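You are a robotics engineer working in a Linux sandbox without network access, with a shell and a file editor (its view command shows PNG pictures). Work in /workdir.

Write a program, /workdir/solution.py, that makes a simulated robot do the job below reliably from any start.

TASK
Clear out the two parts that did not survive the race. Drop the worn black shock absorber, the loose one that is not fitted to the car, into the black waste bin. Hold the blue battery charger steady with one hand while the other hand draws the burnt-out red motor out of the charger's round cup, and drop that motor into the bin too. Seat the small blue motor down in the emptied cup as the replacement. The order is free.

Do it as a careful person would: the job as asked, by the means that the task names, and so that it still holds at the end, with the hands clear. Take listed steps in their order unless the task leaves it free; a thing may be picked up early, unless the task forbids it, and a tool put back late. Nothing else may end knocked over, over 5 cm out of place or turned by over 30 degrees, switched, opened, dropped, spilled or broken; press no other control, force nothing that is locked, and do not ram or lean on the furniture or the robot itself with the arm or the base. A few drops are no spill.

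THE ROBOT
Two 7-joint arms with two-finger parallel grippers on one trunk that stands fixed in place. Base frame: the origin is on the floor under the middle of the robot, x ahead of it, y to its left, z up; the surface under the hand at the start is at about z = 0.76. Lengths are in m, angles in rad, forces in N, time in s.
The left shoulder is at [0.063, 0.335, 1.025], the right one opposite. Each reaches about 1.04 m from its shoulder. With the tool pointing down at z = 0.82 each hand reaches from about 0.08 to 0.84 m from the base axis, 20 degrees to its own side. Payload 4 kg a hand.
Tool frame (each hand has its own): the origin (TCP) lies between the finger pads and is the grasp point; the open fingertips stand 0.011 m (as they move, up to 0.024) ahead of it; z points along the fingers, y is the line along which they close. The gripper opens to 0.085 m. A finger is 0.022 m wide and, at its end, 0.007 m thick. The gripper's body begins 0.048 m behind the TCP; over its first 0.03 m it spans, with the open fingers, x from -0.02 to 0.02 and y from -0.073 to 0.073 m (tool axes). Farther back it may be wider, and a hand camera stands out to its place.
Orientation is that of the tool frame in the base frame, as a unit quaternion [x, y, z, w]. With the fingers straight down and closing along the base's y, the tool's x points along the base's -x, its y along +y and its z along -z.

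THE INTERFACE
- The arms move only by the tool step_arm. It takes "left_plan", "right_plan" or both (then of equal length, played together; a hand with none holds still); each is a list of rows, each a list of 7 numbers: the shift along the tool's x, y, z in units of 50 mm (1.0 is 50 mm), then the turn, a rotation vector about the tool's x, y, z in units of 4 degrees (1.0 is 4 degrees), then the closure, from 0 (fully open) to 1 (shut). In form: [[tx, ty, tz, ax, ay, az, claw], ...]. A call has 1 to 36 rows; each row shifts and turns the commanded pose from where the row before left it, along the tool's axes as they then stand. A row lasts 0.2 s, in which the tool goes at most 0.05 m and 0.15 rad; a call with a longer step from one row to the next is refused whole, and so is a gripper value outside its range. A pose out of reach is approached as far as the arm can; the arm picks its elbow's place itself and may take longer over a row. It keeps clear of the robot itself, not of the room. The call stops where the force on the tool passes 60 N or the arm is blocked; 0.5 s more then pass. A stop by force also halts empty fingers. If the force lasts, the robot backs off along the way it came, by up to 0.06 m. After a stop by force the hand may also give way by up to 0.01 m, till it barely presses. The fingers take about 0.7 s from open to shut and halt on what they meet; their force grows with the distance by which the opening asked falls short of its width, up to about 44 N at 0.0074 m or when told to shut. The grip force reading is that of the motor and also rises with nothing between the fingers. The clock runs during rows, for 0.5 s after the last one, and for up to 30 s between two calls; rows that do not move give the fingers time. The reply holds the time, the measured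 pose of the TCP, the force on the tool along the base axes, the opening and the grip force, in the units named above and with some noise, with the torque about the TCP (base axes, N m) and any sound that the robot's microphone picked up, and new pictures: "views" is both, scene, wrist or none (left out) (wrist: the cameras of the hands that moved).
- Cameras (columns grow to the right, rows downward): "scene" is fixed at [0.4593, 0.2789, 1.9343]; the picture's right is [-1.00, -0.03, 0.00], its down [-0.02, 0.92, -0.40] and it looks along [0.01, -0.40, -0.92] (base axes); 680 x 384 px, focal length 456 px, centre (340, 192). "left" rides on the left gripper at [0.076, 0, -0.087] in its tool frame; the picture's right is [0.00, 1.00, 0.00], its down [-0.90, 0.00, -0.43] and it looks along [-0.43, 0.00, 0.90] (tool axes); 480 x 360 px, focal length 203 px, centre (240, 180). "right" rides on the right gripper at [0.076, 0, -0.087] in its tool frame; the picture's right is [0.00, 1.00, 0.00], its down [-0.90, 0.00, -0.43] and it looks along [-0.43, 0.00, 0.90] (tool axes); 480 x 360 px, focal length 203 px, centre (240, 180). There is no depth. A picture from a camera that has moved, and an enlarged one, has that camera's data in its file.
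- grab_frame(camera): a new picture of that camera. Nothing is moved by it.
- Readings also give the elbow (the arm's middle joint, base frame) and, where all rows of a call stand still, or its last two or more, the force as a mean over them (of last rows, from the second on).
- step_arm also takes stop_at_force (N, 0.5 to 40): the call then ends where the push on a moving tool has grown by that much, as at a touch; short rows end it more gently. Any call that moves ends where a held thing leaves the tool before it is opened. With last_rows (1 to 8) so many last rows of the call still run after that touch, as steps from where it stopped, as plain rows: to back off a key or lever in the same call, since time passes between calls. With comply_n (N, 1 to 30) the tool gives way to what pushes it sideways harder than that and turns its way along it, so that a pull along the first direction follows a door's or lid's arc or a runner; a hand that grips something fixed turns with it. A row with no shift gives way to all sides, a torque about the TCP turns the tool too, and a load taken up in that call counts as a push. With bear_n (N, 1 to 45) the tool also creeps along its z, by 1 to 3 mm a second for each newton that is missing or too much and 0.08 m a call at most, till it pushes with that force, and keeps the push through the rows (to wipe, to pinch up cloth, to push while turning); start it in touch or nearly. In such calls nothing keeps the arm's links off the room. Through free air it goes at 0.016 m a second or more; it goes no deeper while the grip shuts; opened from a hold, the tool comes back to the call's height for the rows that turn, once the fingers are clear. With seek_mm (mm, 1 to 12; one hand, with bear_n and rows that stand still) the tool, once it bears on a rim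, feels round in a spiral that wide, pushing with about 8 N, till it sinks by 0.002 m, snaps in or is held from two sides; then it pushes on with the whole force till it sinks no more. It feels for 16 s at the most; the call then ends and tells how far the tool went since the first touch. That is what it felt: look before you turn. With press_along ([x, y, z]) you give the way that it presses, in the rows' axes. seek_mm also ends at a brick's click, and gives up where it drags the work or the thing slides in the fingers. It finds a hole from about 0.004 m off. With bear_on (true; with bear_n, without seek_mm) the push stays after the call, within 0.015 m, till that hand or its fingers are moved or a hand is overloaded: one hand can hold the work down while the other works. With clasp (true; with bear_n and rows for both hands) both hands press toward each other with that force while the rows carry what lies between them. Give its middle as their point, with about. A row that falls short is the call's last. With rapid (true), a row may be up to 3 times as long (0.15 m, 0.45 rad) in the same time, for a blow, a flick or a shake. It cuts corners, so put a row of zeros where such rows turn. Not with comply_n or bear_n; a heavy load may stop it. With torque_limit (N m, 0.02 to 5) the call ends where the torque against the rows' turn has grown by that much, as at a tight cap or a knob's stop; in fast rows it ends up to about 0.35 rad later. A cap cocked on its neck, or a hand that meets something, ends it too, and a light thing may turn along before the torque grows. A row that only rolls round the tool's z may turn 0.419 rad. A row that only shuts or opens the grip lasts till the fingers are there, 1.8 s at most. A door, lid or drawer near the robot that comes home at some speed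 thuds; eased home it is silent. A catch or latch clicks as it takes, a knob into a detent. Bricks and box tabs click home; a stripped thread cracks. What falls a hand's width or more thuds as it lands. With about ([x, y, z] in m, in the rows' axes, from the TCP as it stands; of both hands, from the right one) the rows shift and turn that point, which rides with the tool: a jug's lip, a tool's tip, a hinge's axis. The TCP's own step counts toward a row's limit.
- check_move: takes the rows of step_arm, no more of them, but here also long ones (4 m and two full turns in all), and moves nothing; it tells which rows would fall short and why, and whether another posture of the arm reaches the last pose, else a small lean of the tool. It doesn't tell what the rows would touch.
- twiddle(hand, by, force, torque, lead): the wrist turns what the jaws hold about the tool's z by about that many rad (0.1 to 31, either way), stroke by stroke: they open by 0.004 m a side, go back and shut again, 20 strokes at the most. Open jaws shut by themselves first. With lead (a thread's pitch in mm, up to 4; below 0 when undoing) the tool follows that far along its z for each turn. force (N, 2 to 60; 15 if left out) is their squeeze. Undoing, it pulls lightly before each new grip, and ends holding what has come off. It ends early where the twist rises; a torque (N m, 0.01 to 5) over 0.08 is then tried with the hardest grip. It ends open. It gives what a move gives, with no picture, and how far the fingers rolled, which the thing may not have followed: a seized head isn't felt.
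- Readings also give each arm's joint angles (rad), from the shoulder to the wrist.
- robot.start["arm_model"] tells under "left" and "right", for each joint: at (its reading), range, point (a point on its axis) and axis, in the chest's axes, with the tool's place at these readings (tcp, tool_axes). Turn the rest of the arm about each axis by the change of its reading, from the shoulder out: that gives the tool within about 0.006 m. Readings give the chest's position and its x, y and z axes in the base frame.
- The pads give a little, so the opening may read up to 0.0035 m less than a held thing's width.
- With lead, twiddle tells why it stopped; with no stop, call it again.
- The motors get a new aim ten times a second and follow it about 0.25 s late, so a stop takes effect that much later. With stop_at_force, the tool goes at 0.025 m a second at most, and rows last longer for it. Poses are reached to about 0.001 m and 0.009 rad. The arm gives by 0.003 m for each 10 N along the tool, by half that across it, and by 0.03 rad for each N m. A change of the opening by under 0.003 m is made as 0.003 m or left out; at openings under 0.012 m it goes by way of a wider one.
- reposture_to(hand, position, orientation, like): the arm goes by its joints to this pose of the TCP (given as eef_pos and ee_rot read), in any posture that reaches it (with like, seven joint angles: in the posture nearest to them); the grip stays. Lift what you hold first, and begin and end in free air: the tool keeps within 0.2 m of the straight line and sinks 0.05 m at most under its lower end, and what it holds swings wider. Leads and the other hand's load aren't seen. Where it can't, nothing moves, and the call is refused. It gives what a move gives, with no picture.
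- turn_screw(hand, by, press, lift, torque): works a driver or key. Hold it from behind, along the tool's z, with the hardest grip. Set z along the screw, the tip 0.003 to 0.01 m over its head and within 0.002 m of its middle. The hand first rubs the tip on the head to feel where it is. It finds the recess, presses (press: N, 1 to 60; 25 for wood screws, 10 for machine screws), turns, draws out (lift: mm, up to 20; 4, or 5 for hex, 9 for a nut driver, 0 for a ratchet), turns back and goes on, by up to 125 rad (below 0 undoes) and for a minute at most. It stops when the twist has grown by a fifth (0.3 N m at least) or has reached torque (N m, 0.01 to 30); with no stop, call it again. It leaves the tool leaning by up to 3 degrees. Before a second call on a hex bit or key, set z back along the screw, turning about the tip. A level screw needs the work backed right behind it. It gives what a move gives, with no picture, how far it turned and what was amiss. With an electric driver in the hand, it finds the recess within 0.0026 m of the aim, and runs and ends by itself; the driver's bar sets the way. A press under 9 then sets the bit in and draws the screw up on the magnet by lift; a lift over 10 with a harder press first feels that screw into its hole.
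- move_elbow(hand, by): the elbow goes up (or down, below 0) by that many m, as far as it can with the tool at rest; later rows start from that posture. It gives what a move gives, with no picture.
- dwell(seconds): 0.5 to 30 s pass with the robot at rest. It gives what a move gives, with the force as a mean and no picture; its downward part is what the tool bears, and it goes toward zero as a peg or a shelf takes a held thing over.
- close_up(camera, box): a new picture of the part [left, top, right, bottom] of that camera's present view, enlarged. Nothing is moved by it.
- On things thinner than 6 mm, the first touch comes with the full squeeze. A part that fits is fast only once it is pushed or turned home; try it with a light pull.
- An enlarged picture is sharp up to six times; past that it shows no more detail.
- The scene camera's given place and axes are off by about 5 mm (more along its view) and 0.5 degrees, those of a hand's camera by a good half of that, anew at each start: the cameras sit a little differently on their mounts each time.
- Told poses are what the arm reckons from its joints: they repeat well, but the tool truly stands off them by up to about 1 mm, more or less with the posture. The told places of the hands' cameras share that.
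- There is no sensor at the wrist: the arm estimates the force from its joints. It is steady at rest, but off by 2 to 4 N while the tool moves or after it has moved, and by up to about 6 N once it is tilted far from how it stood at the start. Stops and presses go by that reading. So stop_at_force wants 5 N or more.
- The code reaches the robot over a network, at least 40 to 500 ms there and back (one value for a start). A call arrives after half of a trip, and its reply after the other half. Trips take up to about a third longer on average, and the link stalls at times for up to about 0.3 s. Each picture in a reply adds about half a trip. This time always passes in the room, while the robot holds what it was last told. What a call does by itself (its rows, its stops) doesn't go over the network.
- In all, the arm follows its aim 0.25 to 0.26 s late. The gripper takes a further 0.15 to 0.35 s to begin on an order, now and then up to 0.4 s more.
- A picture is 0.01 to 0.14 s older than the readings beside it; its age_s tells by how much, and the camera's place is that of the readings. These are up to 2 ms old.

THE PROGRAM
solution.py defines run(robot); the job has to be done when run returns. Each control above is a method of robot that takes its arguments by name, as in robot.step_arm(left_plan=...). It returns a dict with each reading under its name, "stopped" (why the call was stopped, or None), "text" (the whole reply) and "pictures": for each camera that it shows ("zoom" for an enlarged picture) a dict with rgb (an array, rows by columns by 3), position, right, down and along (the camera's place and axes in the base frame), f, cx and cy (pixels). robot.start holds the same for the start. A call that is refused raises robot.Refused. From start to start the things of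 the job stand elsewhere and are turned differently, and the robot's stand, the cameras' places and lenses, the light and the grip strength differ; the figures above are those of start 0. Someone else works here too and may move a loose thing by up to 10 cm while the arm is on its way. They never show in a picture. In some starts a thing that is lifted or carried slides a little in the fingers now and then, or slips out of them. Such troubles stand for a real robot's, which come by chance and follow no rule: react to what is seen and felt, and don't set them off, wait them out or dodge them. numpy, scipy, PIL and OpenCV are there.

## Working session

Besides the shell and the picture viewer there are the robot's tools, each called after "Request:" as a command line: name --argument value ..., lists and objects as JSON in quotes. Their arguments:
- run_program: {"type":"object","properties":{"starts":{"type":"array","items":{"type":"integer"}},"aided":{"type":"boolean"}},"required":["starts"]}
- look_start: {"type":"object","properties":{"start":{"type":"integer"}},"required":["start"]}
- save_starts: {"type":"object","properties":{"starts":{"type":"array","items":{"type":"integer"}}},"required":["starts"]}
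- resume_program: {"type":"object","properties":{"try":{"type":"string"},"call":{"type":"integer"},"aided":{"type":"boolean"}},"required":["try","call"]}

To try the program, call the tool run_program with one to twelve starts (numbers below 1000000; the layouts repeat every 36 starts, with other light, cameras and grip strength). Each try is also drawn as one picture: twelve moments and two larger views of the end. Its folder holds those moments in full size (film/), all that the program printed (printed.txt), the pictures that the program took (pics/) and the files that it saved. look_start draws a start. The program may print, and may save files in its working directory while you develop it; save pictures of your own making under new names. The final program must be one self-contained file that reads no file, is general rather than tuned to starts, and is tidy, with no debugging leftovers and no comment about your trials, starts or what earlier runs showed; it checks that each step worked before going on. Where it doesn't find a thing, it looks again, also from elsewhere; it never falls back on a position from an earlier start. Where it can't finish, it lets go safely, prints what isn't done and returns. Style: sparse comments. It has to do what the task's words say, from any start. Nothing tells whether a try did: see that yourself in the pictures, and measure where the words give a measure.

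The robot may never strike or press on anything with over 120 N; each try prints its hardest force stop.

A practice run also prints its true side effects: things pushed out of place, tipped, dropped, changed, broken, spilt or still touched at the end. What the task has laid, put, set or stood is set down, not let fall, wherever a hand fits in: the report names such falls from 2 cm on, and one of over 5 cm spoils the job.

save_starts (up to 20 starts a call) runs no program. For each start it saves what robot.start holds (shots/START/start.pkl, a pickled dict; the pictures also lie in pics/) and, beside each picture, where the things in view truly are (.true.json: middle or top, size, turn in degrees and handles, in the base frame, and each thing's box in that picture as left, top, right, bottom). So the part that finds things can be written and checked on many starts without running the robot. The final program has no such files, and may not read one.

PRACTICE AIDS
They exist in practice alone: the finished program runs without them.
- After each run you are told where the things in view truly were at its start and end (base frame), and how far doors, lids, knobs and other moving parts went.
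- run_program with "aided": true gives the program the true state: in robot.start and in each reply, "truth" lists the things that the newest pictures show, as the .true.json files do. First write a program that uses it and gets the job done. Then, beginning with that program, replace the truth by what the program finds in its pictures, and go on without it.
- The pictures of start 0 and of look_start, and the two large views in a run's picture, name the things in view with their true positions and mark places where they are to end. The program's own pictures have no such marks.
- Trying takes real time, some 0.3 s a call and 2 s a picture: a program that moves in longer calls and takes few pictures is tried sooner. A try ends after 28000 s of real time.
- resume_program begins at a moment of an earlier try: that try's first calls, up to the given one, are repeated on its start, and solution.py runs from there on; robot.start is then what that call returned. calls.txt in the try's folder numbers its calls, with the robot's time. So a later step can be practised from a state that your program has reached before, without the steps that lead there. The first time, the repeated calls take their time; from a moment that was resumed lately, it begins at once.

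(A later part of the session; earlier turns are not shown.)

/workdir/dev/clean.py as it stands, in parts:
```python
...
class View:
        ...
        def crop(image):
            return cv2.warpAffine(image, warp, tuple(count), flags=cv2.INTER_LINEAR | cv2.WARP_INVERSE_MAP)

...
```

View /workdir/v/bin037.png

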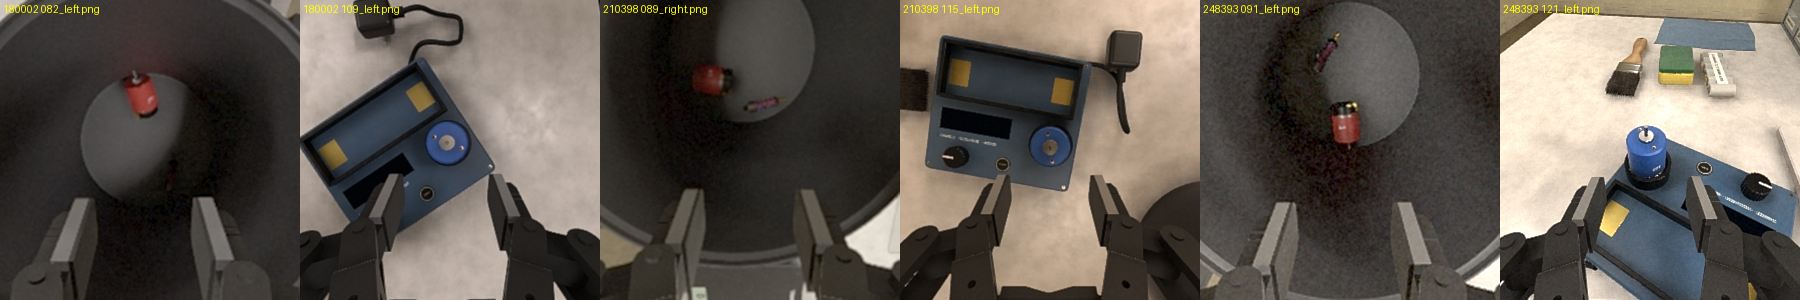

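```bash
cd /workdir; cat dev/binviews.py; cat dev/sheet.py; ls runs/037_start180002 runs/037_start180002/pics | head -80
```

```text
"""Per run: the last hand picture over the bin (cropped to its floor) and the last hand picture of all."""
import sys, glob, json, numpy as np
from PIL import Image, ImageDraw
tiles=[]
for d in sys.argv[2:]:
    fs=[f for f in sorted(glob.glob(d+'/pics/*.png')) if 'zoom' not in f and 'scene' not in f][4:]
    over=[f for f in fs if (np.asarray(Image.open(f).convert('L'))[40:220,150:330]<60).mean()>0.8]
    a=Image.open(over[-1]).convert('RGB').point(lambda v:int(255*(v/255)**0.6)).crop((140,70,340,270)).resize((300,300),Image.LANCZOS)
    b=Image.open(fs[-1]).convert('RGB').crop((90,30,390,330))
    for im,f in ((a,over[-1]),(b,fs[-1])):
        ImageDraw.Draw(im).text((3,3),d.split('start')[-1]+' '+f.split('/')[-1],fill=(255,255,0)); tiles.append(im)
W=6
sheet=Image.new('RGB',(W*300,(len(tiles)+W-1)//W*300))
for i,im in enumerate(tiles): sheet.paste(im,(i%W*300,i//W*300))
sheet.save(sys.argv[1])
"""sheet.py OUT RUNDIR [cols] : all plain pictures of a run."""
import sys, glob
from PIL import Image, ImageDraw
fs=[f for f in sorted(glob.glob(sys.argv[2]+'/pics/*.png')) if 'zoom' not in f and '000_' not in f]
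W=6; H=(len(fs)+W-1)//W
sheet=Image.new('RGB',(W*320,H*240))
for i,f in enumerate(fs):
    im=Image.open(f).convert('RGB'); im.thumbnail((320,240))
    ImageDraw.Draw(im).text((3,3),f.split('/')[-1],fill=(255,255,0))
    sheet.paste(im,((i%W)*320,(i//W)*240))
sheet.save(sys.argv[1])
runs/037_start180002:
calls.txt
film
film.png
pics
printed.txt
solution.py

runs/037_start180002/pics:
000_left.json
000_left.png
000_right.json
000_right.png
000_scene.json
000_scene.png
001_scene.json
001_scene.png
002_left.json
002_left.png
003_right.json
003_right.png
008_left.json
008_left.png
009_zoom.json
009_zoom.png
014_left.json
014_left.png
015_zoom.json
015_zoom.png
018_left.json
018_left.png
020_left.json
020_left.png
031_right.json
031_right.png
032_zoom.json
032_zoom.png
034_right.json
034_right.png
037_right.json
037_right.png
045_scene.json
045_scene.png
048_right.json
048_right.png
054_right.json
054_right.png
061_left.json
061_left.png
062_zoom.json
062_zoom.png
064_left.json
064_left.png
067_left.json
067_left.png
072_scene.json
072_scene.png
076_left.json
076_left.png
082_left.json
082_left.png
090_left.json
090_left.png
091_zoom.json
091_zoom.png
093_left.json
093_left.png
096_left.json
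096_left.png
102_left.json
102_left.png
103_zoom.json
103_zoom.png
104_zoom.json
104_zoom.png
109_left.json
109_left.png
110_zoom.json
110_zoom.png
111_zoom.json
```

```bash
cd /workdir; python - <<'E'
from PIL import Image
import numpy as np
d='runs/037_start180002/pics/'
ts=[]
for f in ('054_right.png','082_left.png'):
    im=Image.open(d+f).convert('RGB').point(lambda v:int(255*min(1,(v/140))**0.5)).crop((140,70,340,270)).resize((600,600),Image.LANCZOS)
    ts.append(im)
s=Image.new('RGB',(1200,600)); s.paste(ts[0],(0,0)); s.paste(ts[1],(600,0)); s.save('v/b180002.png')
E
cat runs/037_start180002/printed.txt | tail -20
```

```text
Done: the shock absorber and the red motor are in the bin, and the blue motor is in the cup.
```

View /workdir/v/b180002.png

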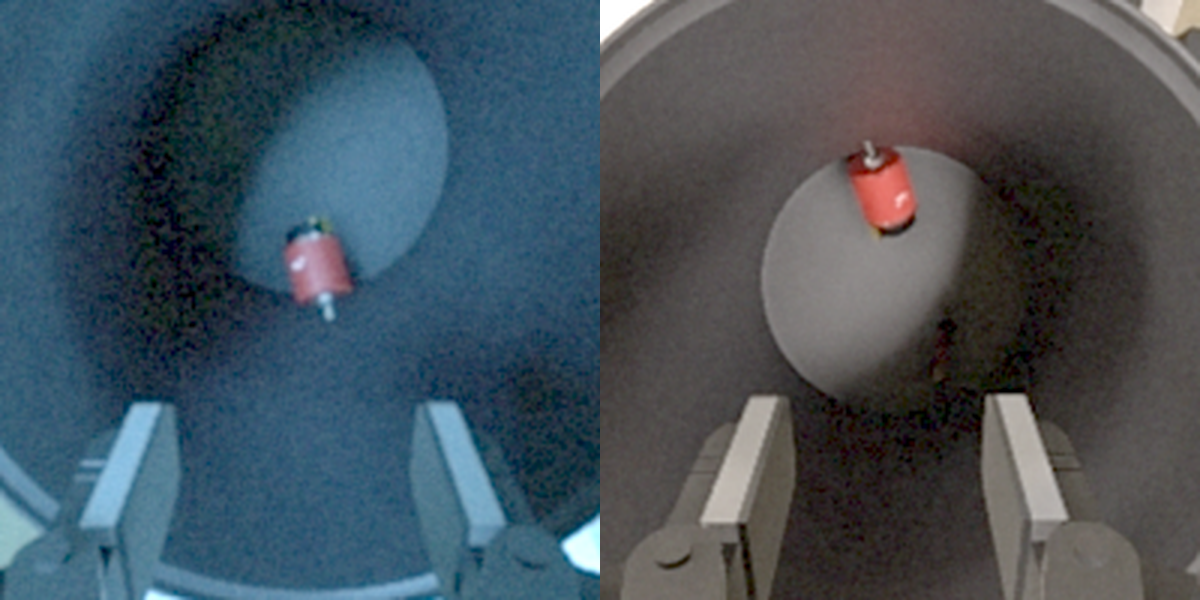

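```bash
cd /workdir; wc -l dev/p*.py; cat dev/p4_job.py
```

```text
  291 dev/p1_model.py
  229 dev/p2_pilot.py
  355 dev/p3_vision.py
  323 dev/p3b_sight.py
  656 dev/p4_job.py
 1854 total


STAND_OFF, LIFT, PUSH = 0.075, 0.06, 0.1


def tip_drop(rotation, width):
    """How far the lowest corner of the fingertips lies under the TCP."""
    return (-rotation[..., 2, 2] * tip_reach(width) + 0.011 * np.abs(rotation[..., 2, 0])
            + (width / 2 + 0.005) * np.abs(rotation[..., 2, 1]))


def closing_room(position, rotation, widest, narrowest, solids):
    """How near the fingertips come to the solids while they close."""
    width, x, side, y, back = grid(np.linspace(widest, narrowest, 4), [-0.011, 0, 0.011], [-1, 1], [0, 0.007], [0, 0.006])
    corners = np.c_[x, side * (width / 2 + y), tip_reach(width) - back]
    near = [solid for solid in solids if distance_to([solid], position[:1]).min(initial=1) < 0.15]
    return distance_to(near, position[:, None] + corners @ rotation.transpose(0, 2, 1)).min(1)


def camera_under(rotation):
    return rotation[:, 2, 0] < -0.1


def motor_grips(pose):
    """Tool poses that grip the can near its top, and the style of each: its tilt, roll and depth on the motor."""
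    base, axis = pose[0], pose[1][:, 2]
    side = unit(np.cross(UP, axis)) if axis[2] < 0.99 else np.array([0.0, 1, 0])
    styles = np.transpose(grid(np.radians(np.arange(0, 161, 5)), [0, np.pi], [0.013, 0.006]))
    azimuth, style = grid(np.radians(np.arange(-180, 180, 10)), np.arange(len(styles)))
    tilt, roll, depth = styles[style].T
    rotation = np.array([np.cross(side, axis), side, axis]).T @ leaning(azimuth, tilt, roll)
    position = base + axis * 0.0395 - rotation[:, :, 2] * (tip_reach(2 * MOTOR_RADIUS) - depth)[:, None]
    floor = base[2] - MOTOR_RADIUS * np.hypot(*axis[:2])
    keep = (rotation[:, 2, 2] < 0.1) & (position[:, 2] - tip_drop(rotation, 2 * MOTOR_RADIUS) > floor + 0.001)
    keep &= (depth > 0.01) | (tilt > 0.5)
    return position[keep], rotation[keep], style[keep], 100 * (depth[keep] - 0.013)


def shock_grips(pose, places, solids):
    """Tool poses that grip the shock absorber across its body at these places along it, and the merit of each."""
    middle, axis = pose[0], pose[1][:, 2]
    skew, tilt, roll, along, over = grid(np.radians(np.arange(-55, 56, 5)), np.radians(np.arange(-65, 66, 5)),
                                         [0, np.pi], places, [0.0015, 0.0055])
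    azimuth, pivot = np.arctan2(axis[1], axis[0]), middle + axis * along[:, None]
    rotation = leaning(azimuth + skew, tilt, roll)
    position = pivot - rotation[:, :, 2] * (tip_reach(2 * SHOCK_RADIUS) - 0.005)
    position[:, 2] = middle[2] - SHOCK_RADIUS + over + tip_drop(rotation, 2 * SHOCK_RADIUS)
    # The closing fingers swing it square to them.
    share, end = grid(np.linspace(0, 1, 4), [-SHOCK_LENGTH / 2, SHOCK_LENGTH / 2])
    room = distance_to(solids, pivot[:, None] + heading(azimuth + skew[:, None] * share) * (end - along[:, None])[..., None])
    merit = -3 * skew ** 2 - 0.8 * np.abs(tilt) - 400 * over - 0.3 * camera_under(rotation)
    return position, rotation, np.where(room.min(1) < np.minimum(room[:, :2].min(1) - 0.001, 0.006), -np.inf, merit)


def end_grips(name, pose, solids):
    """Tool poses that grip a lying thing by its two ends, and the merit of each."""
    axis, tip = pose[1][:, 2], tip_reach(0.06)
    middle = pose[0] + axis * (0 if name == "shock" else MOTOR_SHAFT / 2)
    tilt, roll, aside, depth = grid(np.radians(np.arange(-70, 71, 5)), [0, np.pi], [-0.007, -0.004, 0, 0.004, 0.007],
                                    [0.0025, 0.004, 0.008])
    rotation = leaning(np.arctan2(axis[1], axis[0]) + np.pi / 2 + 0 * tilt, tilt, roll)
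    position = middle - rotation[:, :, 0] * aside[:, None] - rotation[:, :, 2] * (tip - depth)[:, None]
    margin = np.min([closing_room(position, rotation, OPEN, 0.06, solids), depth, 0.011 - np.abs(aside)], axis=0)
    return position, rotation, 500 * margin - 4 - np.abs(tilt) - 0.3 * camera_under(rotation)


class Reach:
    """One way for a hand to come to a pose along its fingers."""

    def __init__(self, hand, index, position, rotation, width, trail, merit):
        self.hand, self.index, self.position, self.rotation = hand, index, position, rotation
        self.width, self.trail, self.merit = width, trail, merit
        self.ready = position - rotation[:, 2] * STAND_OFF


class Handler:
    """Takes, carries and sets down things, one at a time."""

    def __init__(self, robot):
        self.pilot = Pilot(robot)
        self.sight = Sight(self.pilot)
        self.hand = self.held = self.grasp = self.rest = None
        self.failed = []

    def reaches(self, hand, position, rotation, width, merit, solids, onward=UP * LIFT, most=40):
        """The best ways to these poses and onward from them, with the postures from the stand-off point on."""
        pilot, arm = self.pilot, self.pilot.arms[hand]
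        balls = hand_balls(width)
        centres = position[:, None] + balls[:, :3] @ rotation.transpose(0, 2, 1)
        fits = np.flatnonzero((distance_to(solids, centres) - balls[:, 3] - balls[:, 4]).min(1) > 0)
        q, index = arm.postures(position[fits], rotation[fits], (-1.0, -0.5, 0.0, 0.5, 1.0))
        good = arm.slack(q) > 0.12
        q, index = q[good], fits[index[good]]
        if not len(q):
            return []
        wide = balls[balls[:, 3] > 0.01]
        room = pilot.clearance(hand, q, solids, wide)
        score = (merit[index] + 40 * np.minimum(room, 0.03) + 2 * np.minimum(arm.slack(q), 0.45)
                 - 0.12 * np.linalg.norm(q - pilot.joints(hand), axis=1) - 0.1 * q[:, 2] ** 2)
        for reach in [reach for reach in self.failed if reach.hand == hand]:
            score -= 2 * ((np.linalg.norm(position[index] - reach.position, axis=1) < 0.02)
                          & ((rotation[index] * reach.rotation).sum((1, 2)) > 2.85))
        best = [k for k in np.argsort(-score) if room[k] > 0][:12 * most]
        if not best:
            return []
        q, index, score = q[best], index[best], score[best]
        p, r, shares = position[index], rotation[index], np.linspace(0.2, 1, 5)
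        back, good = arm.follow(q, *between(p, r, p - r[:, :, 2] * STAND_OFF, r, shares))
        good &= (pilot.clearance(hand, back, solids, balls).min(1) > 0) & (arm.slack(back).min(1) > 0.08)
        on, free = arm.follow(q, *between(p, r, p + onward, r, shares))
        good &= free & (pilot.clearance(hand, on, solids, wide).min(1) > 0) & (arm.slack(on).min(1) > 0.05)
        trail = np.concatenate([back[:, ::-1], q[:, None], on], 1)
        picks = np.flatnonzero(good)
        picks = picks[np.sort(np.unique(index[picks], return_index=True)[1])][:most]
        return [Reach(hand, index[k], p[k], r[k], width, trail[k], score[k]) for k in picks]

    def is_at(self, reach):
        p, r = self.pilot.aim[reach.hand]
        return np.linalg.norm(p - reach.ready) < 0.04 and (r * reach.rotation).sum() > 2.85

    def come_to(self, reach):
        pilot, hand = self.pilot, reach.hand
        if abs(pilot.width(hand) - reach.width) > 0.003:
            pilot.grip(hand, reach.width)
        if not self.is_at(reach) or np.abs(pilot.joints(hand) - reach.trail[0]).max() > 0.15:
            pilot.travel(hand, reach.trail[0], self.sight.solids(), reach.trail[1:])
        pilot.glide(hand, [(reach.ready, reach.rotation)])

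    def close_in(self, name, plan):
        """Goes to the stand-off point of the best reach, looks from there and plans anew until the plan holds."""
        looker = None
        for _ in range(8):
            self.sight.need(name)
            reaches = looker and plan((looker,)) or plan(HANDS)
            if not reaches and name in self.sight.glimpsed:
                self.sight.search(name)
                continue
            if not reaches:
                raise NoWay(f"no hand can get at the {NAMES[name]}")
            reach = max(reaches, key=lambda r: r.merit + 0.5 * self.is_at(r))
            holds = reach.hand == looker and self.is_at(reach)
            try:
                self.come_to(reach)
            except NoWay:
                self.failed.append(reach)
                looker = None
                continue
            if holds:
                return reach
            looker = reach.hand
            self.sight.inspect(name, looker)
        raise Trouble(f"the hand does not get to the {NAMES[name]}")

    def pinch(self, name, reach, thinnest, thickest):
        """Goes in, watching that the thing stays where it is, and grips; or else backs out."""
        pilot, hand = self.pilot, reach.hand
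        for way_left in (0.04, 0.0):
            goal = reach.position - reach.rotation[:, 2] * way_left
            if self.sight.has_moved(name, hand):
                pilot.glide(hand, [(reach.ready, reach.rotation)])
                self.sight.inspect(name, hand)
                raise Upset(f"the {NAMES[name]} was moved")
            pilot.glide(hand, [(goal, reach.rotation)], 0.02, stop_at_force=9)
            if np.linalg.norm(pilot.pose(hand)[0] - goal) > 0.005:
                break
        else:
            if thinnest < pilot.grip(hand, 0) < thickest:
                return
        self.failed.append(reach)
        self.back_out(reach)
        raise Trouble(f"the grip missed the {NAMES[name]}")

    def back_out(self, reach, rise=0.0):
        pilot, hand = self.pilot, reach.hand
        pilot.grip(hand, reach.width)
        if rise:
            pilot.shift(hand, UP * rise)
        p, r = pilot.aim[hand]
        for _ in range(2):
            if not pilot.glide(hand, [(p - r[:, 2] * STAND_OFF, r)], 0.02):
                break

    def take(self, name, reach):
        pilot, hand = self.pilot, reach.hand
        by_ends = abs(reach.rotation[:, 1] @ self.sight.known[name][1][:, 2]) > 0.9
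        self.pinch(name, reach, *((0.035, 0.07) if by_ends else (0.009, 0.025) if name == "shock" else (0.031, 0.039)))
        (p, r), (base, turned) = pilot.aim[hand], self.sight.known.pop(name)
        base, turned = (base - p) @ r, r.T @ turned
        if not by_ends:
            # The fingers draw the thing to their middle and square to them.
            base[1], turned = 0, Rotation.align_vectors([turned[:, 2] * [1, 0, 1]], [turned[:, 2]])[0].as_matrix() @ turned
        self.hand, self.held, self.rest = hand, name, r @ turned
        self.set_grasp((base, turned))
        self.failed.append(reach)
        self.check_hold(pilot.shift(hand, UP * LIFT, 0.012))
        self.failed.pop()

    def opening(self):
        return min(max(self.pilot.width(self.hand) + 0.016, 0.04), OPEN)

    def set_grasp(self, grasp):
        """Notes the held thing's pose in the tool frame."""
        along, radius = ((-0.024, 0, 0.024), 0.01) if self.held == "shock" else ((0.012, 0.035), 0.021)
        self.grasp = grasp
        self.pilot.load[self.hand] = np.array([[*(grasp[0] + grasp[1][:, 2] * s), radius, 0.002] for s in along])

    def let_go(self):
        self.pilot.load[self.hand] = np.empty((0, 5))
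        self.hand = self.held = None

    def check_hold(self, stopped=None):
        pilot, hand, name = self.pilot, self.hand, self.held
        if stopped:
            pilot.stay(hand, 4)
        if pilot.width(hand) < 0.0015:
            self.let_go()
            self.sight.lost[name] = pilot.pose(hand)[0]
            pilot.call("dwell", seconds=2)
            raise Upset(f"the {NAMES[name]} slipped out of the fingers")
        if stopped:
            raise Trouble(f"the {hand} arm was stopped: {stopped}")

    def fall_risk(self, points):
        """Cost per metre of carrying the thing here: a fall is worse from high up, on other things or near an edge."""
        sight = self.sight
        spots = np.concatenate([points[..., :2], 0 * points[..., :1] + 0.79], -1)
        crowded = ramp(distance_to([solid for solid in sight.solids(("bin",)) if solid[7] > 0.78], spots), 0.09, 0.02)
        crowded = np.maximum(crowded, ~within(TABLE, local(sight.known["bench"], points), -0.1))
        crowded = crowded + 3 * ramp(distance_to([post(lump, 0.0, 0.8) for lump in sight.lumps], spots), 0.12, 0.05)
        risk = 0.5 + (points[..., 2] - TABLE_Z) * (6 + 30 * crowded)
        if self.held == "blue":
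            return risk + 50 * (sight.in_bin(points, -0.03) & (points[..., 2] > BIN_TOP))
        return np.where(sight.in_bin(points, 0.025), 0.5, risk)

    def carry(self, position, rotation, merit):
        """Carries the held thing to one of the tool poses, low and over open bench where it can. Returns which."""
        pilot, hand, solids = self.pilot, self.hand, self.sight.solids()
        arm, random = pilot.arms[hand], pilot.random
        q, index = arm.postures(position, rotation, (-1.0, -0.5, 0.0, 0.5, 1.0))
        room = pilot.clearance(hand, q, solids) if len(q) else np.empty(0)
        good = (room > 0) & (arm.slack(q) > 0.12)
        if not good.any():
            raise NoWay(f"the {hand} hand cannot bring the {NAMES[self.held]} there")
        score = (merit[index] + 30 * np.minimum(room, 0.03) + 2 * np.minimum(arm.slack(q), 0.4))[good]
        q, index = q[good], index[good]
        p0, r0 = pilot.aim[hand]
        twist = Rotation.from_matrix(r0.T @ rotation[index]).as_rotvec()
        odds = np.exp(2 * (score - 0.5 * np.linalg.norm(twist, axis=1)))
        count = 500
        pick = random.choice(len(q), count, p=odds / odds.sum())
        p3, r3 = position[index[pick]], rotation[index[pick]]
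        spread = 0.3 * np.linalg.norm((p3 - p0)[:, :2], axis=1, keepdims=True)
        p1 = p0 + (p3 - p0) * random.uniform(0, 0.9, (count, 1))
        p1[:, :2] += random.normal(size=(count, 2)) * spread * random.uniform(0, 1, (count, 1))
        p1[:, 2] = p0[2] + random.exponential(0.03, count)
        p2 = p1.copy()
        p2[:, 2] = np.maximum(p1[:, 2], p3[:, 2])
        shares = np.sort(random.uniform(0, 1, (count, 2)))
        r1, r2 = (r0 @ Rotation.from_rotvec(twist[pick] * shares[:, k, None]).as_matrix() for k in (0, 1))
        stations = [(np.tile(p0, (count, 1)), np.tile(r0, (count, 1, 1))), (p1, r1), (p2, r2), (p3, r3)]
        legs = [between(*a, *b, np.arange(1, 15) / 14) for a, b in itertools.pairwise(stations)]
        path, turned = (np.concatenate(part, 1) for part in zip(*legs))
        trail, good = arm.follow(np.tile(pilot.joints(hand), (count, 1)), path, turned)
        room = pilot.clearance(hand, trail, solids)
        travelled = np.linalg.norm(path - p0, axis=2)
        good &= (room > np.minimum(pilot.clearance(hand, pilot.joints(hand), solids) - 0.002 + 0.2 * travelled, 0)).all(1)
        good &= arm.slack(trail[:, 3:]).min(1) > 0.06
        steps = np.linalg.norm(np.diff(path, axis=1), axis=2)
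        worth = (merit[index[pick]] + 2 * np.minimum(arm.slack(trail[:, -1]), 0.4) + 20 * np.minimum(room[:, -1], 0.03)
                 + 40 * np.minimum(room + 0.3 * np.maximum(0, 0.1 - travelled), 0.025).min(1)
                 - (steps * self.fall_risk(path[:, 1:])).sum(1) - 0.2 * np.linalg.norm(twist[pick], axis=1))
< truncated lines 278-354 >
...04, 0.041, 0.01), np.arange(-0.04, 0.041, 0.01), np.arange(lowest, p[2], 0.02))
        goals = np.c_[pose[0][0] + dx, pose[0][1] + dy, z]
        trail, good = arm.follow(np.tile(pilot.joints(hand), (len(z), 1)), *between(p, r, goals, r, np.arange(1, 11) / 10))
        solids = self.sight.solids(("bin",)) + bin_wall_solids(pose)
        room = np.minimum(pilot.clearance(hand, trail, solids, both=True).min(1),
                          pilot.clearance(hand, trail, solids, hand_balls(self.opening())).min(1))
        good &= (room > 0) & (arm.slack(trail).min(1) > 0.05)
        if good.any():
            cost = z + 1.2 * np.hypot(dx, dy) - 5 * np.minimum(room, 0.012)
            self.check_hold(pilot.glide(hand, [(goals[good][np.argmin(cost[good])], r)]))

    def throw_away(self):
        pilot, sight, hand = self.pilot, self.sight, self.hand
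        sight.follow_bin("scene")
        for _ in range(4):
            self.carry(*self.drop_poses())
            sure = sight.follow_bin(hand)
            if not sure:
                sight.follow_bin("scene")
            if sight.in_bin(pilot.pose(hand)[0], 0.055):
                break
        else:
            raise Trouble("the hand does not get over the bin")
        above = pilot.aim[hand]
        try:
            self.lower_into_bin(BIN_TOP - 0.01 if not sure else 0.95 if self.held == "shock" else 0.85)
            pilot.grip(hand, self.opening())
            self.let_go()
            pilot.stay(hand, 2)
        finally:
            pilot.glide(hand, [above])
        sight.follow_bin(hand)  # the fall may have shifted it
        if pilot.grip(hand, 0) > 0.003:
            raise Trouble("something is still between the fingers")

    def grip_reaches(self, name, hand, styles=None, most=40):
        """Ways to grip a loose thing; styles, if given, holds the merit of each usable style of grip on a motor."""
        sight, pose = self.sight, self.sight.known[name]
        others = sight.solids((name,))
        if name == "shock":
            grips = [(*shock_grips(pose, (-0.008, -0.004, 0.002), others), (0.036, 0.046, 0.056), 2 * SHOCK_RADIUS),
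                     (*shock_grips(pose, (-0.012, -0.002, 0.008), others), (0.03,), 2 * SHOCK_RADIUS)]
        else:
            position, rotation, style, merit = motor_grips(pose)
            merit = merit - 1.2 * np.abs(np.arccos(np.clip(-rotation[:, 2, 2], -1, 1)) - 0.35) - 0.3 * camera_under(rotation)
            if styles is not None:
                merit = merit + [styles.get(s, -np.inf) for s in style]
            grips = [(position, rotation, merit - loss, (width,), 2 * MOTOR_RADIUS) for width, loss in ((0.06, 0), (0.048, 0.6))]
        if styles is None and abs(pose[1][2, 2]) < 0.2:
            grips.append((*end_grips(name, pose, others), (OPEN,), 0.06))
        cords = sight.cords_near(pose[0], 0.08)
        for solids in [sight.solids() + cords] + [sight.solids()] * bool(cords):
            for position, rotation, merit, widths, shut in grips:
                found = []
                for width in widths:
                    free = np.isfinite(merit) & (closing_room(position, rotation, width, shut, others) > 0)
                    found += self.reaches(hand, position[free], rotation[free], width, merit[free], solids, most=most)
                if found:
                    return found
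        return []

    def waste_reaches(self, name, hands, most=20):
        found = []
        for hand in hands:
            merit = self.bin_merit(hand)
            for reach in self.grip_reaches(name, hand, most=most) if np.isfinite(merit) else []:
                reach.merit += merit
                found.append(reach)
        return found

    def push_reaches(self, hands):
        """Ways for shut fingers to get behind the shock absorber where it lies along the pit board's edge."""
        sight = self.sight
        if not sight.board_edge():
            return []
        out, push = sight.board_edge()
        along = unit(push)
        if any(sight.cords_near(sight.known["shock"][0] + push * share, 0.03) for share in np.linspace(0.3, 1.1, 15)):
            return []
        tilt, cant, aside = grid(np.radians(np.arange(0, 46, 5)), [0, 0.12, 0.24], [0.004, 0.006])
        rotation = turn(np.cross(UP, out), cant) @ leaning(np.arctan2(along[1], along[0]) + 0 * tilt, -tilt)
        position = sight.known["shock"][0] + out * aside[:, None] - along * 0.05 - rotation[:, :, 2] * tip_reach(0)
        position[:, 2] = PLATE_Z + 0.001 + tip_drop(rotation, 0.004)
        solids = [solid for solid in sight.solids() if solid[7] != BOARD_Z]
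        return [reach for hand in hands for reach in
                self.reaches(hand, position, rotation, 0.0, -tilt - 2 * cant - 100 * aside, solids, along * PUSH)]

    def push_out(self):
        """Slides the shock absorber along the pit board's edge, stroke by stroke, till it lies free."""
        pilot, sight = self.pilot, self.sight
        for _ in range(5):
            if not sight.board_edge():
                return
            reach = self.close_in("shock", self.push_reaches)
            hand, push = reach.hand, sight.board_edge()[1]
            pilot.glide(hand, [(reach.position, reach.rotation)], 0.02, stop_at_force=9)
            if np.linalg.norm(pilot.pose(hand)[0] - reach.position) < 0.004:
                pilot.shift(hand, unit(push) * min(np.linalg.norm(push) + 0.009, PUSH), 0.01, stop_at_force=15)
            else:
                self.failed.append(reach)
            self.back_out(reach)
            sight.inspect("shock", hand)

    def pick_up(self, name, plan):
        """Takes a loose thing by one of the planned grips; if there is none, it is first moved to a better place."""
        def any_grip(hands):
            return [reach for hand in hands for reach in self.grip_reaches(name, hand)]

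        try:
            reach = self.close_in(name, plan)
        except NoWay:
            if name == "shock" and self.sight.board_edge() and not any_grip(HANDS):
                self.push_out()
            else:
                self.take(name, self.close_in(name, any_grip))
                self.put_down()
            reach = self.close_in(name, plan)
        self.take(name, reach)

    def hold_reaches(self, hand):
        """Pinches on the walls of the charger's battery tray, with the fingertips just over its deck."""
        charger = self.sight.known["charger"]
        spots = [(-0.0735, 0.038, np.pi / 2), (0.0735, 0.04, np.pi / 2)]
        spots += [(x, y, 0.0) for x in (-0.052, -0.025, 0.0, 0.03) for y in (0.0665, 0.0095)]
        spot, tilt, roll = grid(np.arange(len(spots)), np.radians(np.arange(-65, 66, 5)), [0, np.pi])
        spots = np.array(spots)[spot]
        rotation = leaning(yaw_of(charger) + spots[:, 2], tilt, roll)
        position = np.c_[placed(charger, spots[:, :2]), DECK_Z + 0.002 + tip_drop(rotation, 0)]
        position[:, :2] -= rotation[:, :2, 2] * (tip_reach(0) - 0.004)
        merit = -np.abs(tilt) - 0.3 * camera_under(rotation) + 6 * np.linalg.norm(spots[:, :2] - CUP, axis=1)
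        return self.reaches(hand, position, rotation, 0.022, merit, self.sight.solids(), 0 * UP, 60)

    def paired_holds(self, hands):
        """Holds on the charger that leave the other hand room to draw the red motor."""
        self.sight.need("red")
        pilot, found = self.pilot, []
        for hand in hands:
            draws = self.grip_reaches("red", other(hand), most=150)
            if not draws:
                continue
            merits = np.array([draw.merit for draw in draws]) + max(self.bin_merit(other(hand)), -5)
            trails = np.vstack([draw.trail[[0, 5, -1]] for draw in draws])
            centres, radii, _ = pilot.arms[other(hand)].body(trails, hand_balls(0.06))
            for hold in self.hold_reaches(hand):
                body, body_radii, _ = pilot.arms[hand].body(hold.trail[-1], hand_balls(0.003))
                gap = gap_between(centres, radii, body[0], body_radii).reshape(-1, 3).min(1)
                if gap.max() > 0.022:
                    hold.merit += (merits + 40 * np.minimum(gap, 0.06))[gap > 0.022].max()
                    found.append(hold)
        return found

    def draw_red(self):
        pilot = self.pilot
        hold = self.close_in("charger", self.paired_holds)
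        self.pinch("charger", hold, 0.001, 0.008)
        try:
            pilot.bear(hold.hand, 14, bear_on=True)
            pilot.busy = hold.hand
            self.take("red", self.close_in("red", lambda _: self.grip_reaches("red", other(hold.hand))))
        except NoWay:
            self.failed.append(hold)
            raise
        finally:
            pilot.busy = None
            self.back_out(hold, 0.008)

    def discard(self, name):
        sight = self.sight
        last = sight.lost.get(name)
        if last is not None and sight.in_bin(last, 0.035) and last[2] > 0.84:
            del sight.lost[name]
            return
        sight.need(name)
        if sight.in_bin(sight.known[name][0], 0.02):
            del sight.known[name]
            return
        if name == "red" and np.linalg.norm(sight.known[name][0] - sight.cup()) < 0.025:
            self.draw_red()
        else:
            self.pick_up(name, lambda hands: self.waste_reaches(name, hands))
        self.throw_away()

    def blue_reaches(self, hands):
        """Grips on the blue motor with which the hand also gets down to the cup."""
        position, rotation, style, merit = motor_grips(upright(*self.sight.cup()))
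        merit -= 3 * np.maximum(np.arccos(np.clip(-rotation[:, 2, 2], -1, 1)) - 0.6, 0)
        found = []
        for hand in hands:
            seats = self.reaches(hand, position, rotation, 0.052, merit, self.sight.solids(("blue",)), most=2000)
            styles = {style[seat.index]: 0.5 * seat.merit for seat in reversed(seats)}
            found += self.grip_reaches("blue", hand, styles)
        return found

    def lower_into_cup(self):
        """Lines the held motor up with the cup by sight and lowers it by feel. True if it got to the cup's floor."""
        pilot, sight, hand = self.pilot, self.sight, self.hand

        def over_cup(gap):
            r = pilot.aim[hand][1]
            r = pointing(r @ self.grasp[1][:, 2]).T @ r
            return sight.cup() + UP * gap - r @ self.grasp[0], r

        def height():
            p, r = pilot.pose(hand)
            return (p + r @ self.grasp[0])[2] - CUP_FLOOR_Z

        view = sight.look(hand)
        self.set_grasp(sight.in_hand(hand, "blue", self.grasp, view))
        if view.likeness("charger", sight.known["charger"])[1] < 0.25 or not sight.detect("charger", hand, view):
            sight.follow_charger()
        if np.linalg.norm(over_cup(LIFT)[0] - pilot.aim[hand][0]) > 0.025:
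            return False
        self.check_hold(pilot.glide(hand, [over_cup(0.045)], 0.015))
        pilot.shift(hand, -UP * 0.055, 0.01, stop_at_force=8)
        if height() > 0.003:
            pilot.bear(hand, 10)
        if height() > 0.007:
            pilot.bear(hand, 10, seek_mm=7)
        self.check_hold()
        if height() < 0.007:
            return True
        self.check_hold(pilot.glide(hand, [(pilot.aim[hand][0] + UP * 0.02, pilot.aim[hand][1]), over_cup(LIFT)], 0.015))
        return False

    def seat_blue(self):
        sight = self.sight
        sight.need("blue")
        if not sight.in_cup("blue"):
            if sight.known["blue"][1][2, 2] < 0.9:
                sight.search("charger")  # a sideways grip hides the cup from the hand's camera later on
            self.pick_up("blue", self.blue_reaches)
            yaws = np.radians(np.arange(0, 360, 5))
            for _ in range(4):
                way = self.hover(np.tile(sight.cup(), (len(yaws), 1)), turn(UP, yaws), 0 * yaws)
                if self.lower_into_cup():
                    break
                self.failed.append(way)
            else:
                raise Trouble("the blue motor does not go into the cup")
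            self.release(way)
            view = sight.look(way.hand)
            sight.detect("charger", way.hand, view)
            if not (sight.detect("blue", way.hand, view) and sight.in_cup("blue")):
                sight.search("blue")
        if not sight.in_cup("blue"):
            raise Trouble("the blue motor is not down in the cup")

    def cup_is_free(self):
        sight = self.sight
        place = sight.known["red"][0] if "red" in sight.known else sight.lost.get("red")
        return place is None or np.linalg.norm((place - sight.cup())[:2]) > 0.06

    def free_hands(self):
        """Sets down what is still held; failing that, lowers it till it touches something."""
        try:
            if self.held:
                self.put_down()
        except Trouble:
            if self.held:
                hand, name = self.hand, self.held
                self.pilot.shift(hand, -UP * 0.35, 0.02, stop_at_force=6)
                self.pilot.grip(hand, 0.06)
                self.let_go()
                self.sight.lost[name] = self.pilot.pose(hand)[0] * [1, 1, 0]
                self.pilot.shift(hand, UP * 0.1)

    def work(self, undone):
        """Does the steps in undone, which maps each to the reason why it is not done yet."""
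        sight = self.sight
        sight.orient()
        sight.need("charger")
        with contextlib.suppress(Missing):
            sight.need("blue")  # so that the arms keep clear of it
        sight.note("red", upright(*sight.cup()))
        queue, setbacks = list(undone), dict.fromkeys(undone, 0.0)
        while queue:
            name = queue.pop(0)
            try:
                if name != "blue":
                    self.discard(name)
                elif self.cup_is_free():
                    self.seat_blue()
                else:
                    raise Trouble("the cup is not empty")
                del undone[name]
            except Exception as trouble:
                undone[name] = str(trouble)
                self.free_hands()
                if isinstance(trouble, NoWay) and not sight.in_cup(name):
                    sight.forget(name)
                setbacks[name] += {Upset: 0.5, Missing: 2}.get(type(trouble), 1)
                if setbacks[name] < 4:
                    queue.insert(0 if isinstance(trouble, Upset) else len(queue), name)


def run(robot):
    job = Job(robot)
    undone = dict.fromkeys(("red", "shock", "blue"), "it was not begun")
    try:
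        job.work(undone)
        for hand in HANDS:
            if job.pilot.pose(hand)[0][2] < 1.15:
                job.pilot.park(hand, job.sight.solids())
    except Exception as trouble:
        print(f"Stopped: {trouble}.")
    for name, reason in undone.items():
        print(f"Not done: the {NAMES[name]} is not in the {'cup' if name == 'blue' else 'bin'} ({reason}).")
    if not undone:
        print("Done: the shock absorber and the red motor are in the bin, and the blue motor is in the cup.")
```

```bash
cd /workdir; cat /tmp/far.py; cat dev/build.sh; ls dev
```

```text
import sys,pickle,re,numpy as np
sys.path.insert(0,'/workdir')
from solution import *
class Fake:
    Refused=RuntimeError
for s,run in ((8,'034_start152'),(17,'034_start161')):
    rb=Fake(); rb.start=pickle.load(open(f'/workdir/shots/{s}/start.pkl','rb'))
    job=Job(rb); line=open(f'/workdir/runs/{run}/dbg.txt').read().split('\n')[1]
    m=re.match(r' -> bench \[(\S+) (\S+) \S+\] (\S+) \[(\S+) (\S+)',line); v=list(map(float,m.groups()))
    job.sight.known['bench']=upright(v[0],v[1],TABLE_Z,np.radians(v[2]))
    job.sight.known['bin']=upright(*{8:(0.947,0.228),17:(0.957,0.159)}[s],TABLE_Z)
    pilot=job.pilot; arm=pilot.arms['left']; solids=job.sight.solids()
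    print('layout',s,line[:60])
    for dz in (0.07,0.05):
      for inward in (0,0.025,0.05):
        out=[]
        for t in range(30,91,5):
            az=np.radians(np.arange(-180,180,5)); R=leaning(az,np.radians(t)+0*az,0*az); R=np.vstack([R,leaning(az,np.radians(t)+0*az,np.pi+0*az)]); az=np.r_[az,az]
            P=np.r_[job.sight.known['bin'][0][:2],BIN_TOP+dz]-heading(az)*inward
            q,i=arm.postures(P,R,(-1.0,-0.5,0.0,0.5,1.0))
            if not len(q): out.append(f'{t}:-'); continue
            room=pilot.clearance('left',q,solids,hand_balls(0.036),both=False); sl=arm.slack(q)
            out.append(f'{t}:{(sl>0.12).sum()}/{((sl>0.12)&(room>0)).sum()}')
        print(dz,inward,' '.join(out))
#!/bin/bash
cd /workdir
cat dev/p1_model.py dev/p2_pilot.py dev/p3_vision.py dev/p3b_sight.py dev/p4_job.py > dev/clean.py
if [ "$1" = final ]; then cp dev/clean.py solution.py; else cat dev/clean.py dev/harness.py > solution.py; fi
python -m py_compile solution.py && wc -l dev/clean.py; rm -rf __pycache__
aided.py
allfake.sh
base0.py
binviews.py
brief.sh
build.sh
c1.py
clean.py
ed.py
exp.py
exp_grip.py
fake.py
final_036.py
geo.py
gr.py
harness.py
kin0.py
logs.py
mont.py
old
p1_model.py
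p2_pilot.py
p3_vision.py
p3b_sight.py
p4_job.py
q1.py
q10.py
q11.py
q12.py
q13.py
q14.py
q15.py
q16.py
q17.py
q18.py
q19.py
q2.py
q20.py
q21.py
q22.py
q23.py
q24.py
q25.py
q3.py
q4.py
q5.py
q6.py
q7.py
q8.py
q9.py
rl.py
sheet.py
spot.py
t1.py
t2.py
vt.py
vt1.py
vt2.py
vt3.py
vt4.py
vt5.py
vt6.py
vt7.py
vt8.py
vt9.py
watch.py
x1.py
```

```bash
cd /workdir; sed -n 275,358p dev/p4_job.py; head -5 runs/034_start152/dbg.txt; head -5 runs/034_start161/dbg.txt; grep -n "BIN_" dev/p1_model.py
```

```text
            self.check_hold()
            self.check_hold(pilot.glide(hand, [(p[k], r[k]) for p, r in stations[1:]], 0.035))
            return index[pick[k]]
        k = np.argmax(score - 0.2 * np.linalg.norm(q - pilot.joints(hand), axis=1))
        try:
            pilot.travel(hand, q[k], solids)
        except Trouble:
            pilot.stay(hand, 4)
            raise
        finally:
            self.check_hold()
        return index[k]

    def hover(self, position, rotation, merit):
        """Carries the held thing to just over one of these poses of its own. Returns the hand's way down to it."""
        turned = rotation @ self.grasp[1].T
        ways = self.reaches(self.hand, position - turned @ self.grasp[0], turned, self.opening(), merit,
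                            self.sight.solids(), most=72)
        if not ways:
            raise NoWay(f"the {self.hand} hand cannot set the {NAMES[self.held]} down there")
        return ways[self.carry(*(np.array(part) for part in zip(*((w.position + UP * LIFT, w.rotation, w.merit) for w in ways))))]

    def release(self, way):
        """Opens the fingers round the thing where it stands, and backs out."""
        (p, r), name = self.pilot.pose(self.hand), self.held
        self.sight.note(name, (p + r @ self.grasp[0], r @ self.grasp[1]))
        self.let_go()
        self.back_out(way)

    def put_down(self):
        """Sets the held thing on open bench that both hands reach: upright if it can, or else pointing at the robot."""
        sight, pilot = self.sight, self.pilot
        spots = np.transpose(grid(np.arange(0.3, 0.85, 0.03), np.arange(-0.45, 0.46, 0.03), [0.79]))
        levels = np.array([[sight.ground(spot + off) for off in 0.05 * heading(np.arange(8) * np.pi / 4)] for spot in spots])
        room = distance_to([solid for solid in sight.solids() if solid[7] > 0.775] + sight.cords_near(spots[0], 2), spots)
        good = (np.ptp(levels, axis=1) == 0) & (room > 0.05) & within(TABLE, local(sight.known["bench"], spots), -0.1)
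        worth = (15 * np.minimum(room, 0.12) - 4 * np.linalg.norm(spots[:, :2] - [0.55, 0], axis=1)
                 - 2 * np.linalg.norm(spots - pilot.aim[self.hand][0], axis=1))
        best = [k for k in np.argsort(-worth) if good[k]][:60:2]
        rests = [(np.eye(3), 0.0, 2.0)] if self.held != "shock" else []
        if not rests or self.rest[2, 2] < 0.3:
            rests.append((self.rest, SHOCK_RADIUS if self.held == "shock" else MOTOR_RADIUS, 0.0))
        spot, yaw, rest = grid(np.array(best, int), np.radians(np.arange(0, 360, 15)), np.arange(len(rests)))
        rotation, height, bonus = (np.array(part)[rest] for part in zip(*rests))
        rotation = turn(UP, yaw) @ rotation
        way = self.hover(np.c_[spots[spot, :2], levels[spot, 0] + height], rotation, worth[spot] + bonus - rotation[:, 0, 2])
        pilot.shift(self.hand, -UP * (LIFT + 0.006), 0.015, stop_at_force=6)
        self.check_hold()
        self.release(way)


class Job(Handler):
    """The task's three steps."""

    def drop_poses(self):
        azimuth, tilt, roll, inward = grid(np.radians(np.arange(-180, 180, 15)), np.radians(np.arange(0, 91, 15)),
                                           [0, np.pi], [0, 0.025, 0.05])
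        position = np.r_[self.sight.known["bin"][0][:2], BIN_TOP + 0.07] - heading(azimuth) * inward[:, None]
        return position, leaning(azimuth, tilt, roll), -25 * inward - 3 * np.maximum(tilt - 0.15, 0)

    def bin_merit(self, hand):
        """How well this hand gets over the bin; minus infinity if it does not."""
        position, rotation, merit = self.drop_poses()
        q, index = self.pilot.arms[hand].postures(position, rotation, (0.0,))
        if not len(q):
            return -np.inf
        good = (self.pilot.arms[hand].slack(q) > 0.15) & (self.pilot.clearance(hand, q, self.sight.solids(), both=False) > 0.005)
        return 0.5 * merit[index[good]].max(initial=-np.inf)

    def lower_into_bin(self, lowest):
        """Goes as deep into the bin as the hand has room, for a short fall."""
        pilot, hand, pose = self.pilot, self.hand, self.sight.known["bin"]
        (p, r), arm = pilot.aim[hand], pilot.arms[hand]
        dx, dy, z = grid(np.arange(-0.04, 0.041, 0.01), np.arange(-0.04, 0.041, 0.01), np.arange(lowest, p[2], 0.02))
        goals = np.c_[pose[0][0] + dx, pose[0][1] + dy, z]
        trail, good = arm.follow(np.tile(pilot.joints(hand), (len(z), 1)), *between(p, r, goals, r, np.arange(1, 11) / 10))
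        solids = self.sight.solids(("bin",)) + bin_wall_solids(pose)
        room = np.minimum(pilot.clearance(hand, trail, solids, both=True).min(1),
                          pilot.clearance(hand, trail, solids, hand_balls(self.opening())).min(1))
        good &= (room > 0) & (arm.slack(trail).min(1) > 0.05)
        if good.any():
            cost = z + 1.2 * np.hypot(dx, dy) - 5 * np.minimum(room, 0.012)
            self.check_hold(pilot.glide(hand, [(goals[good][np.argmin(cost[good])], r)]))

orient  t=0
 lumps 4 [0.520 -0.100 0.795] [0.528 -0.096 0.795] cords 0
 lumps 7 [0.500 -0.104 0.795] [0.528 -0.092 0.795] cords 0
 -> bench [0.464 -0.128 0.760] -179 [0.955 0.240 0.760] yaw0 err[8.0 12.0] true yaw-104 tilt0 [0.757 -0.159 0.800] yaw137 err[8.0 2.0] true yaw135 tilt0
search blue t=0
orient  t=0
 lumps 4 [0.516 0.008 0.795] [0.528 0.012 0.795] cords 0
 lumps 6 [0.512 -0.008 0.795] [0.528 0.000 0.795] cords 0
 lumps 7 [0.504 -0.008 0.795] [0.540 0.004 0.795] cords 0
 -> bench [0.460 -0.020 0.760] 180 [0.965 0.170 0.760] yaw0 err[8.0 11.0] true yaw-30 tilt0 [0.705 -0.078 0.800] yaw89 err[5.0 2.0] true yaw90 tilt0
18:BIN_RADIUS, BIN_FOOT_RADIUS, BIN_TOP = 0.12, 0.097, 1.03
138:    return [post(pose[0], BIN_RADIUS + 0.004, BIN_TOP, 0.88), post(pose[0], 0.112, 0.88, 0.82), post(pose[0], 0.104, 0.82)]
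142:    return [post(pose[0], -0.117, BIN_TOP + 0.005, 0.97), post(pose[0], -0.112, 0.97, 0.9), post(pose[0], -0.106, 0.9)]
```

```bash
cd /workdir; sed -i "s|line=open(f'/workdir/runs/{run}/dbg.txt').read().split('\\\\n')\[1\]|line=[l for l in open(f'/workdir/runs/{run}/dbg.txt') if l.startswith(' -> bench')][0]|" /tmp/far.py; grep -n "line=" /tmp/far.py; python /tmp/far.py; rm -rf __pycache__
```

```text
8:    job=Job(rb); line=[l for l in open(f'/workdir/runs/{run}/dbg.txt') if l.startswith(' -> bench')][0]
layout 8  -> bench [0.464 -0.128 0.760] -179 [0.955 0.240 0.760] yaw0
0.07 0 30:- 35:- 40:- 45:- 50:147/0 55:204/0 60:267/16 65:295/23 70:334/34 75:341/16 80:371/35 85:364/39 90:366/0
0.07 0.025 30:- 35:- 40:- 45:131/0 50:206/0 55:247/12 60:296/26 65:335/32 70:342/36 75:355/28 80:389/35 85:370/42 90:360/0
0.07 0.05 30:- 35:- 40:123/0 45:206/0 50:242/12 55:291/22 60:321/34 65:340/42 70:360/62 75:379/58 80:387/78 85:372/86 90:382/57
0.05 0 30:- 35:- 40:- 45:55/0 50:166/0 55:234/4 60:285/16 65:319/21 70:344/17 75:341/20 80:367/0 85:372/0 90:358/0
0.05 0.025 30:- 35:- 40:43/0 45:165/0 50:224/4 55:273/18 60:317/32 65:340/34 70:360/27 75:379/31 80:385/0 85:374/0 90:356/0
0.05 0.05 30:- 35:6/0 40:161/0 45:220/4 50:260/18 55:293/22 60:337/34 65:360/60 70:377/62 75:382/69 80:383/86 85:386/112 90:380/0
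layout 17  -> bench [0.460 -0.020 0.760] 180 [0.965 0.170 0.760] yaw0 
0.07 0 30:- 35:- 40:- 45:- 50:41/20 55:146/73 60:209/99 65:259/117 70:279/131 75:321/81 80:333/86 85:341/98 90:321/0
0.07 0.025 30:- 35:- 40:- 45:28/18 50:145/72 55:207/97 60:257/115 65:289/131 70:326/154 75:315/72 80:353/88 85:359/96 90:342/0
0.07 0.05 30:- 35:- 40:0/0 45:141/75 50:206/96 55:253/113 60:283/133 65:319/147 70:337/145 75:355/159 80:367/179 85:361/185 90:348/92
0.05 0 30:- 35:- 40:- 45:- 50:99/48 55:184/97 60:233/117 65:279/70 70:306/74 75:315/85 80:329/0 85:333/0 90:320/0
0.05 0.025 30:- 35:- 40:- 45:84/36 50:187/90 55:231/113 60:277/131 65:299/129 70:321/73 75:335/87 80:367/0 85:357/0 90:340/0
0.05 0.05 30:- 35:- 40:63/32 45:167/75 50:224/114 55:275/136 60:296/127 65:321/145 70:339/145 75:359/169 80:363/187 85:351/185 90:356/0
```

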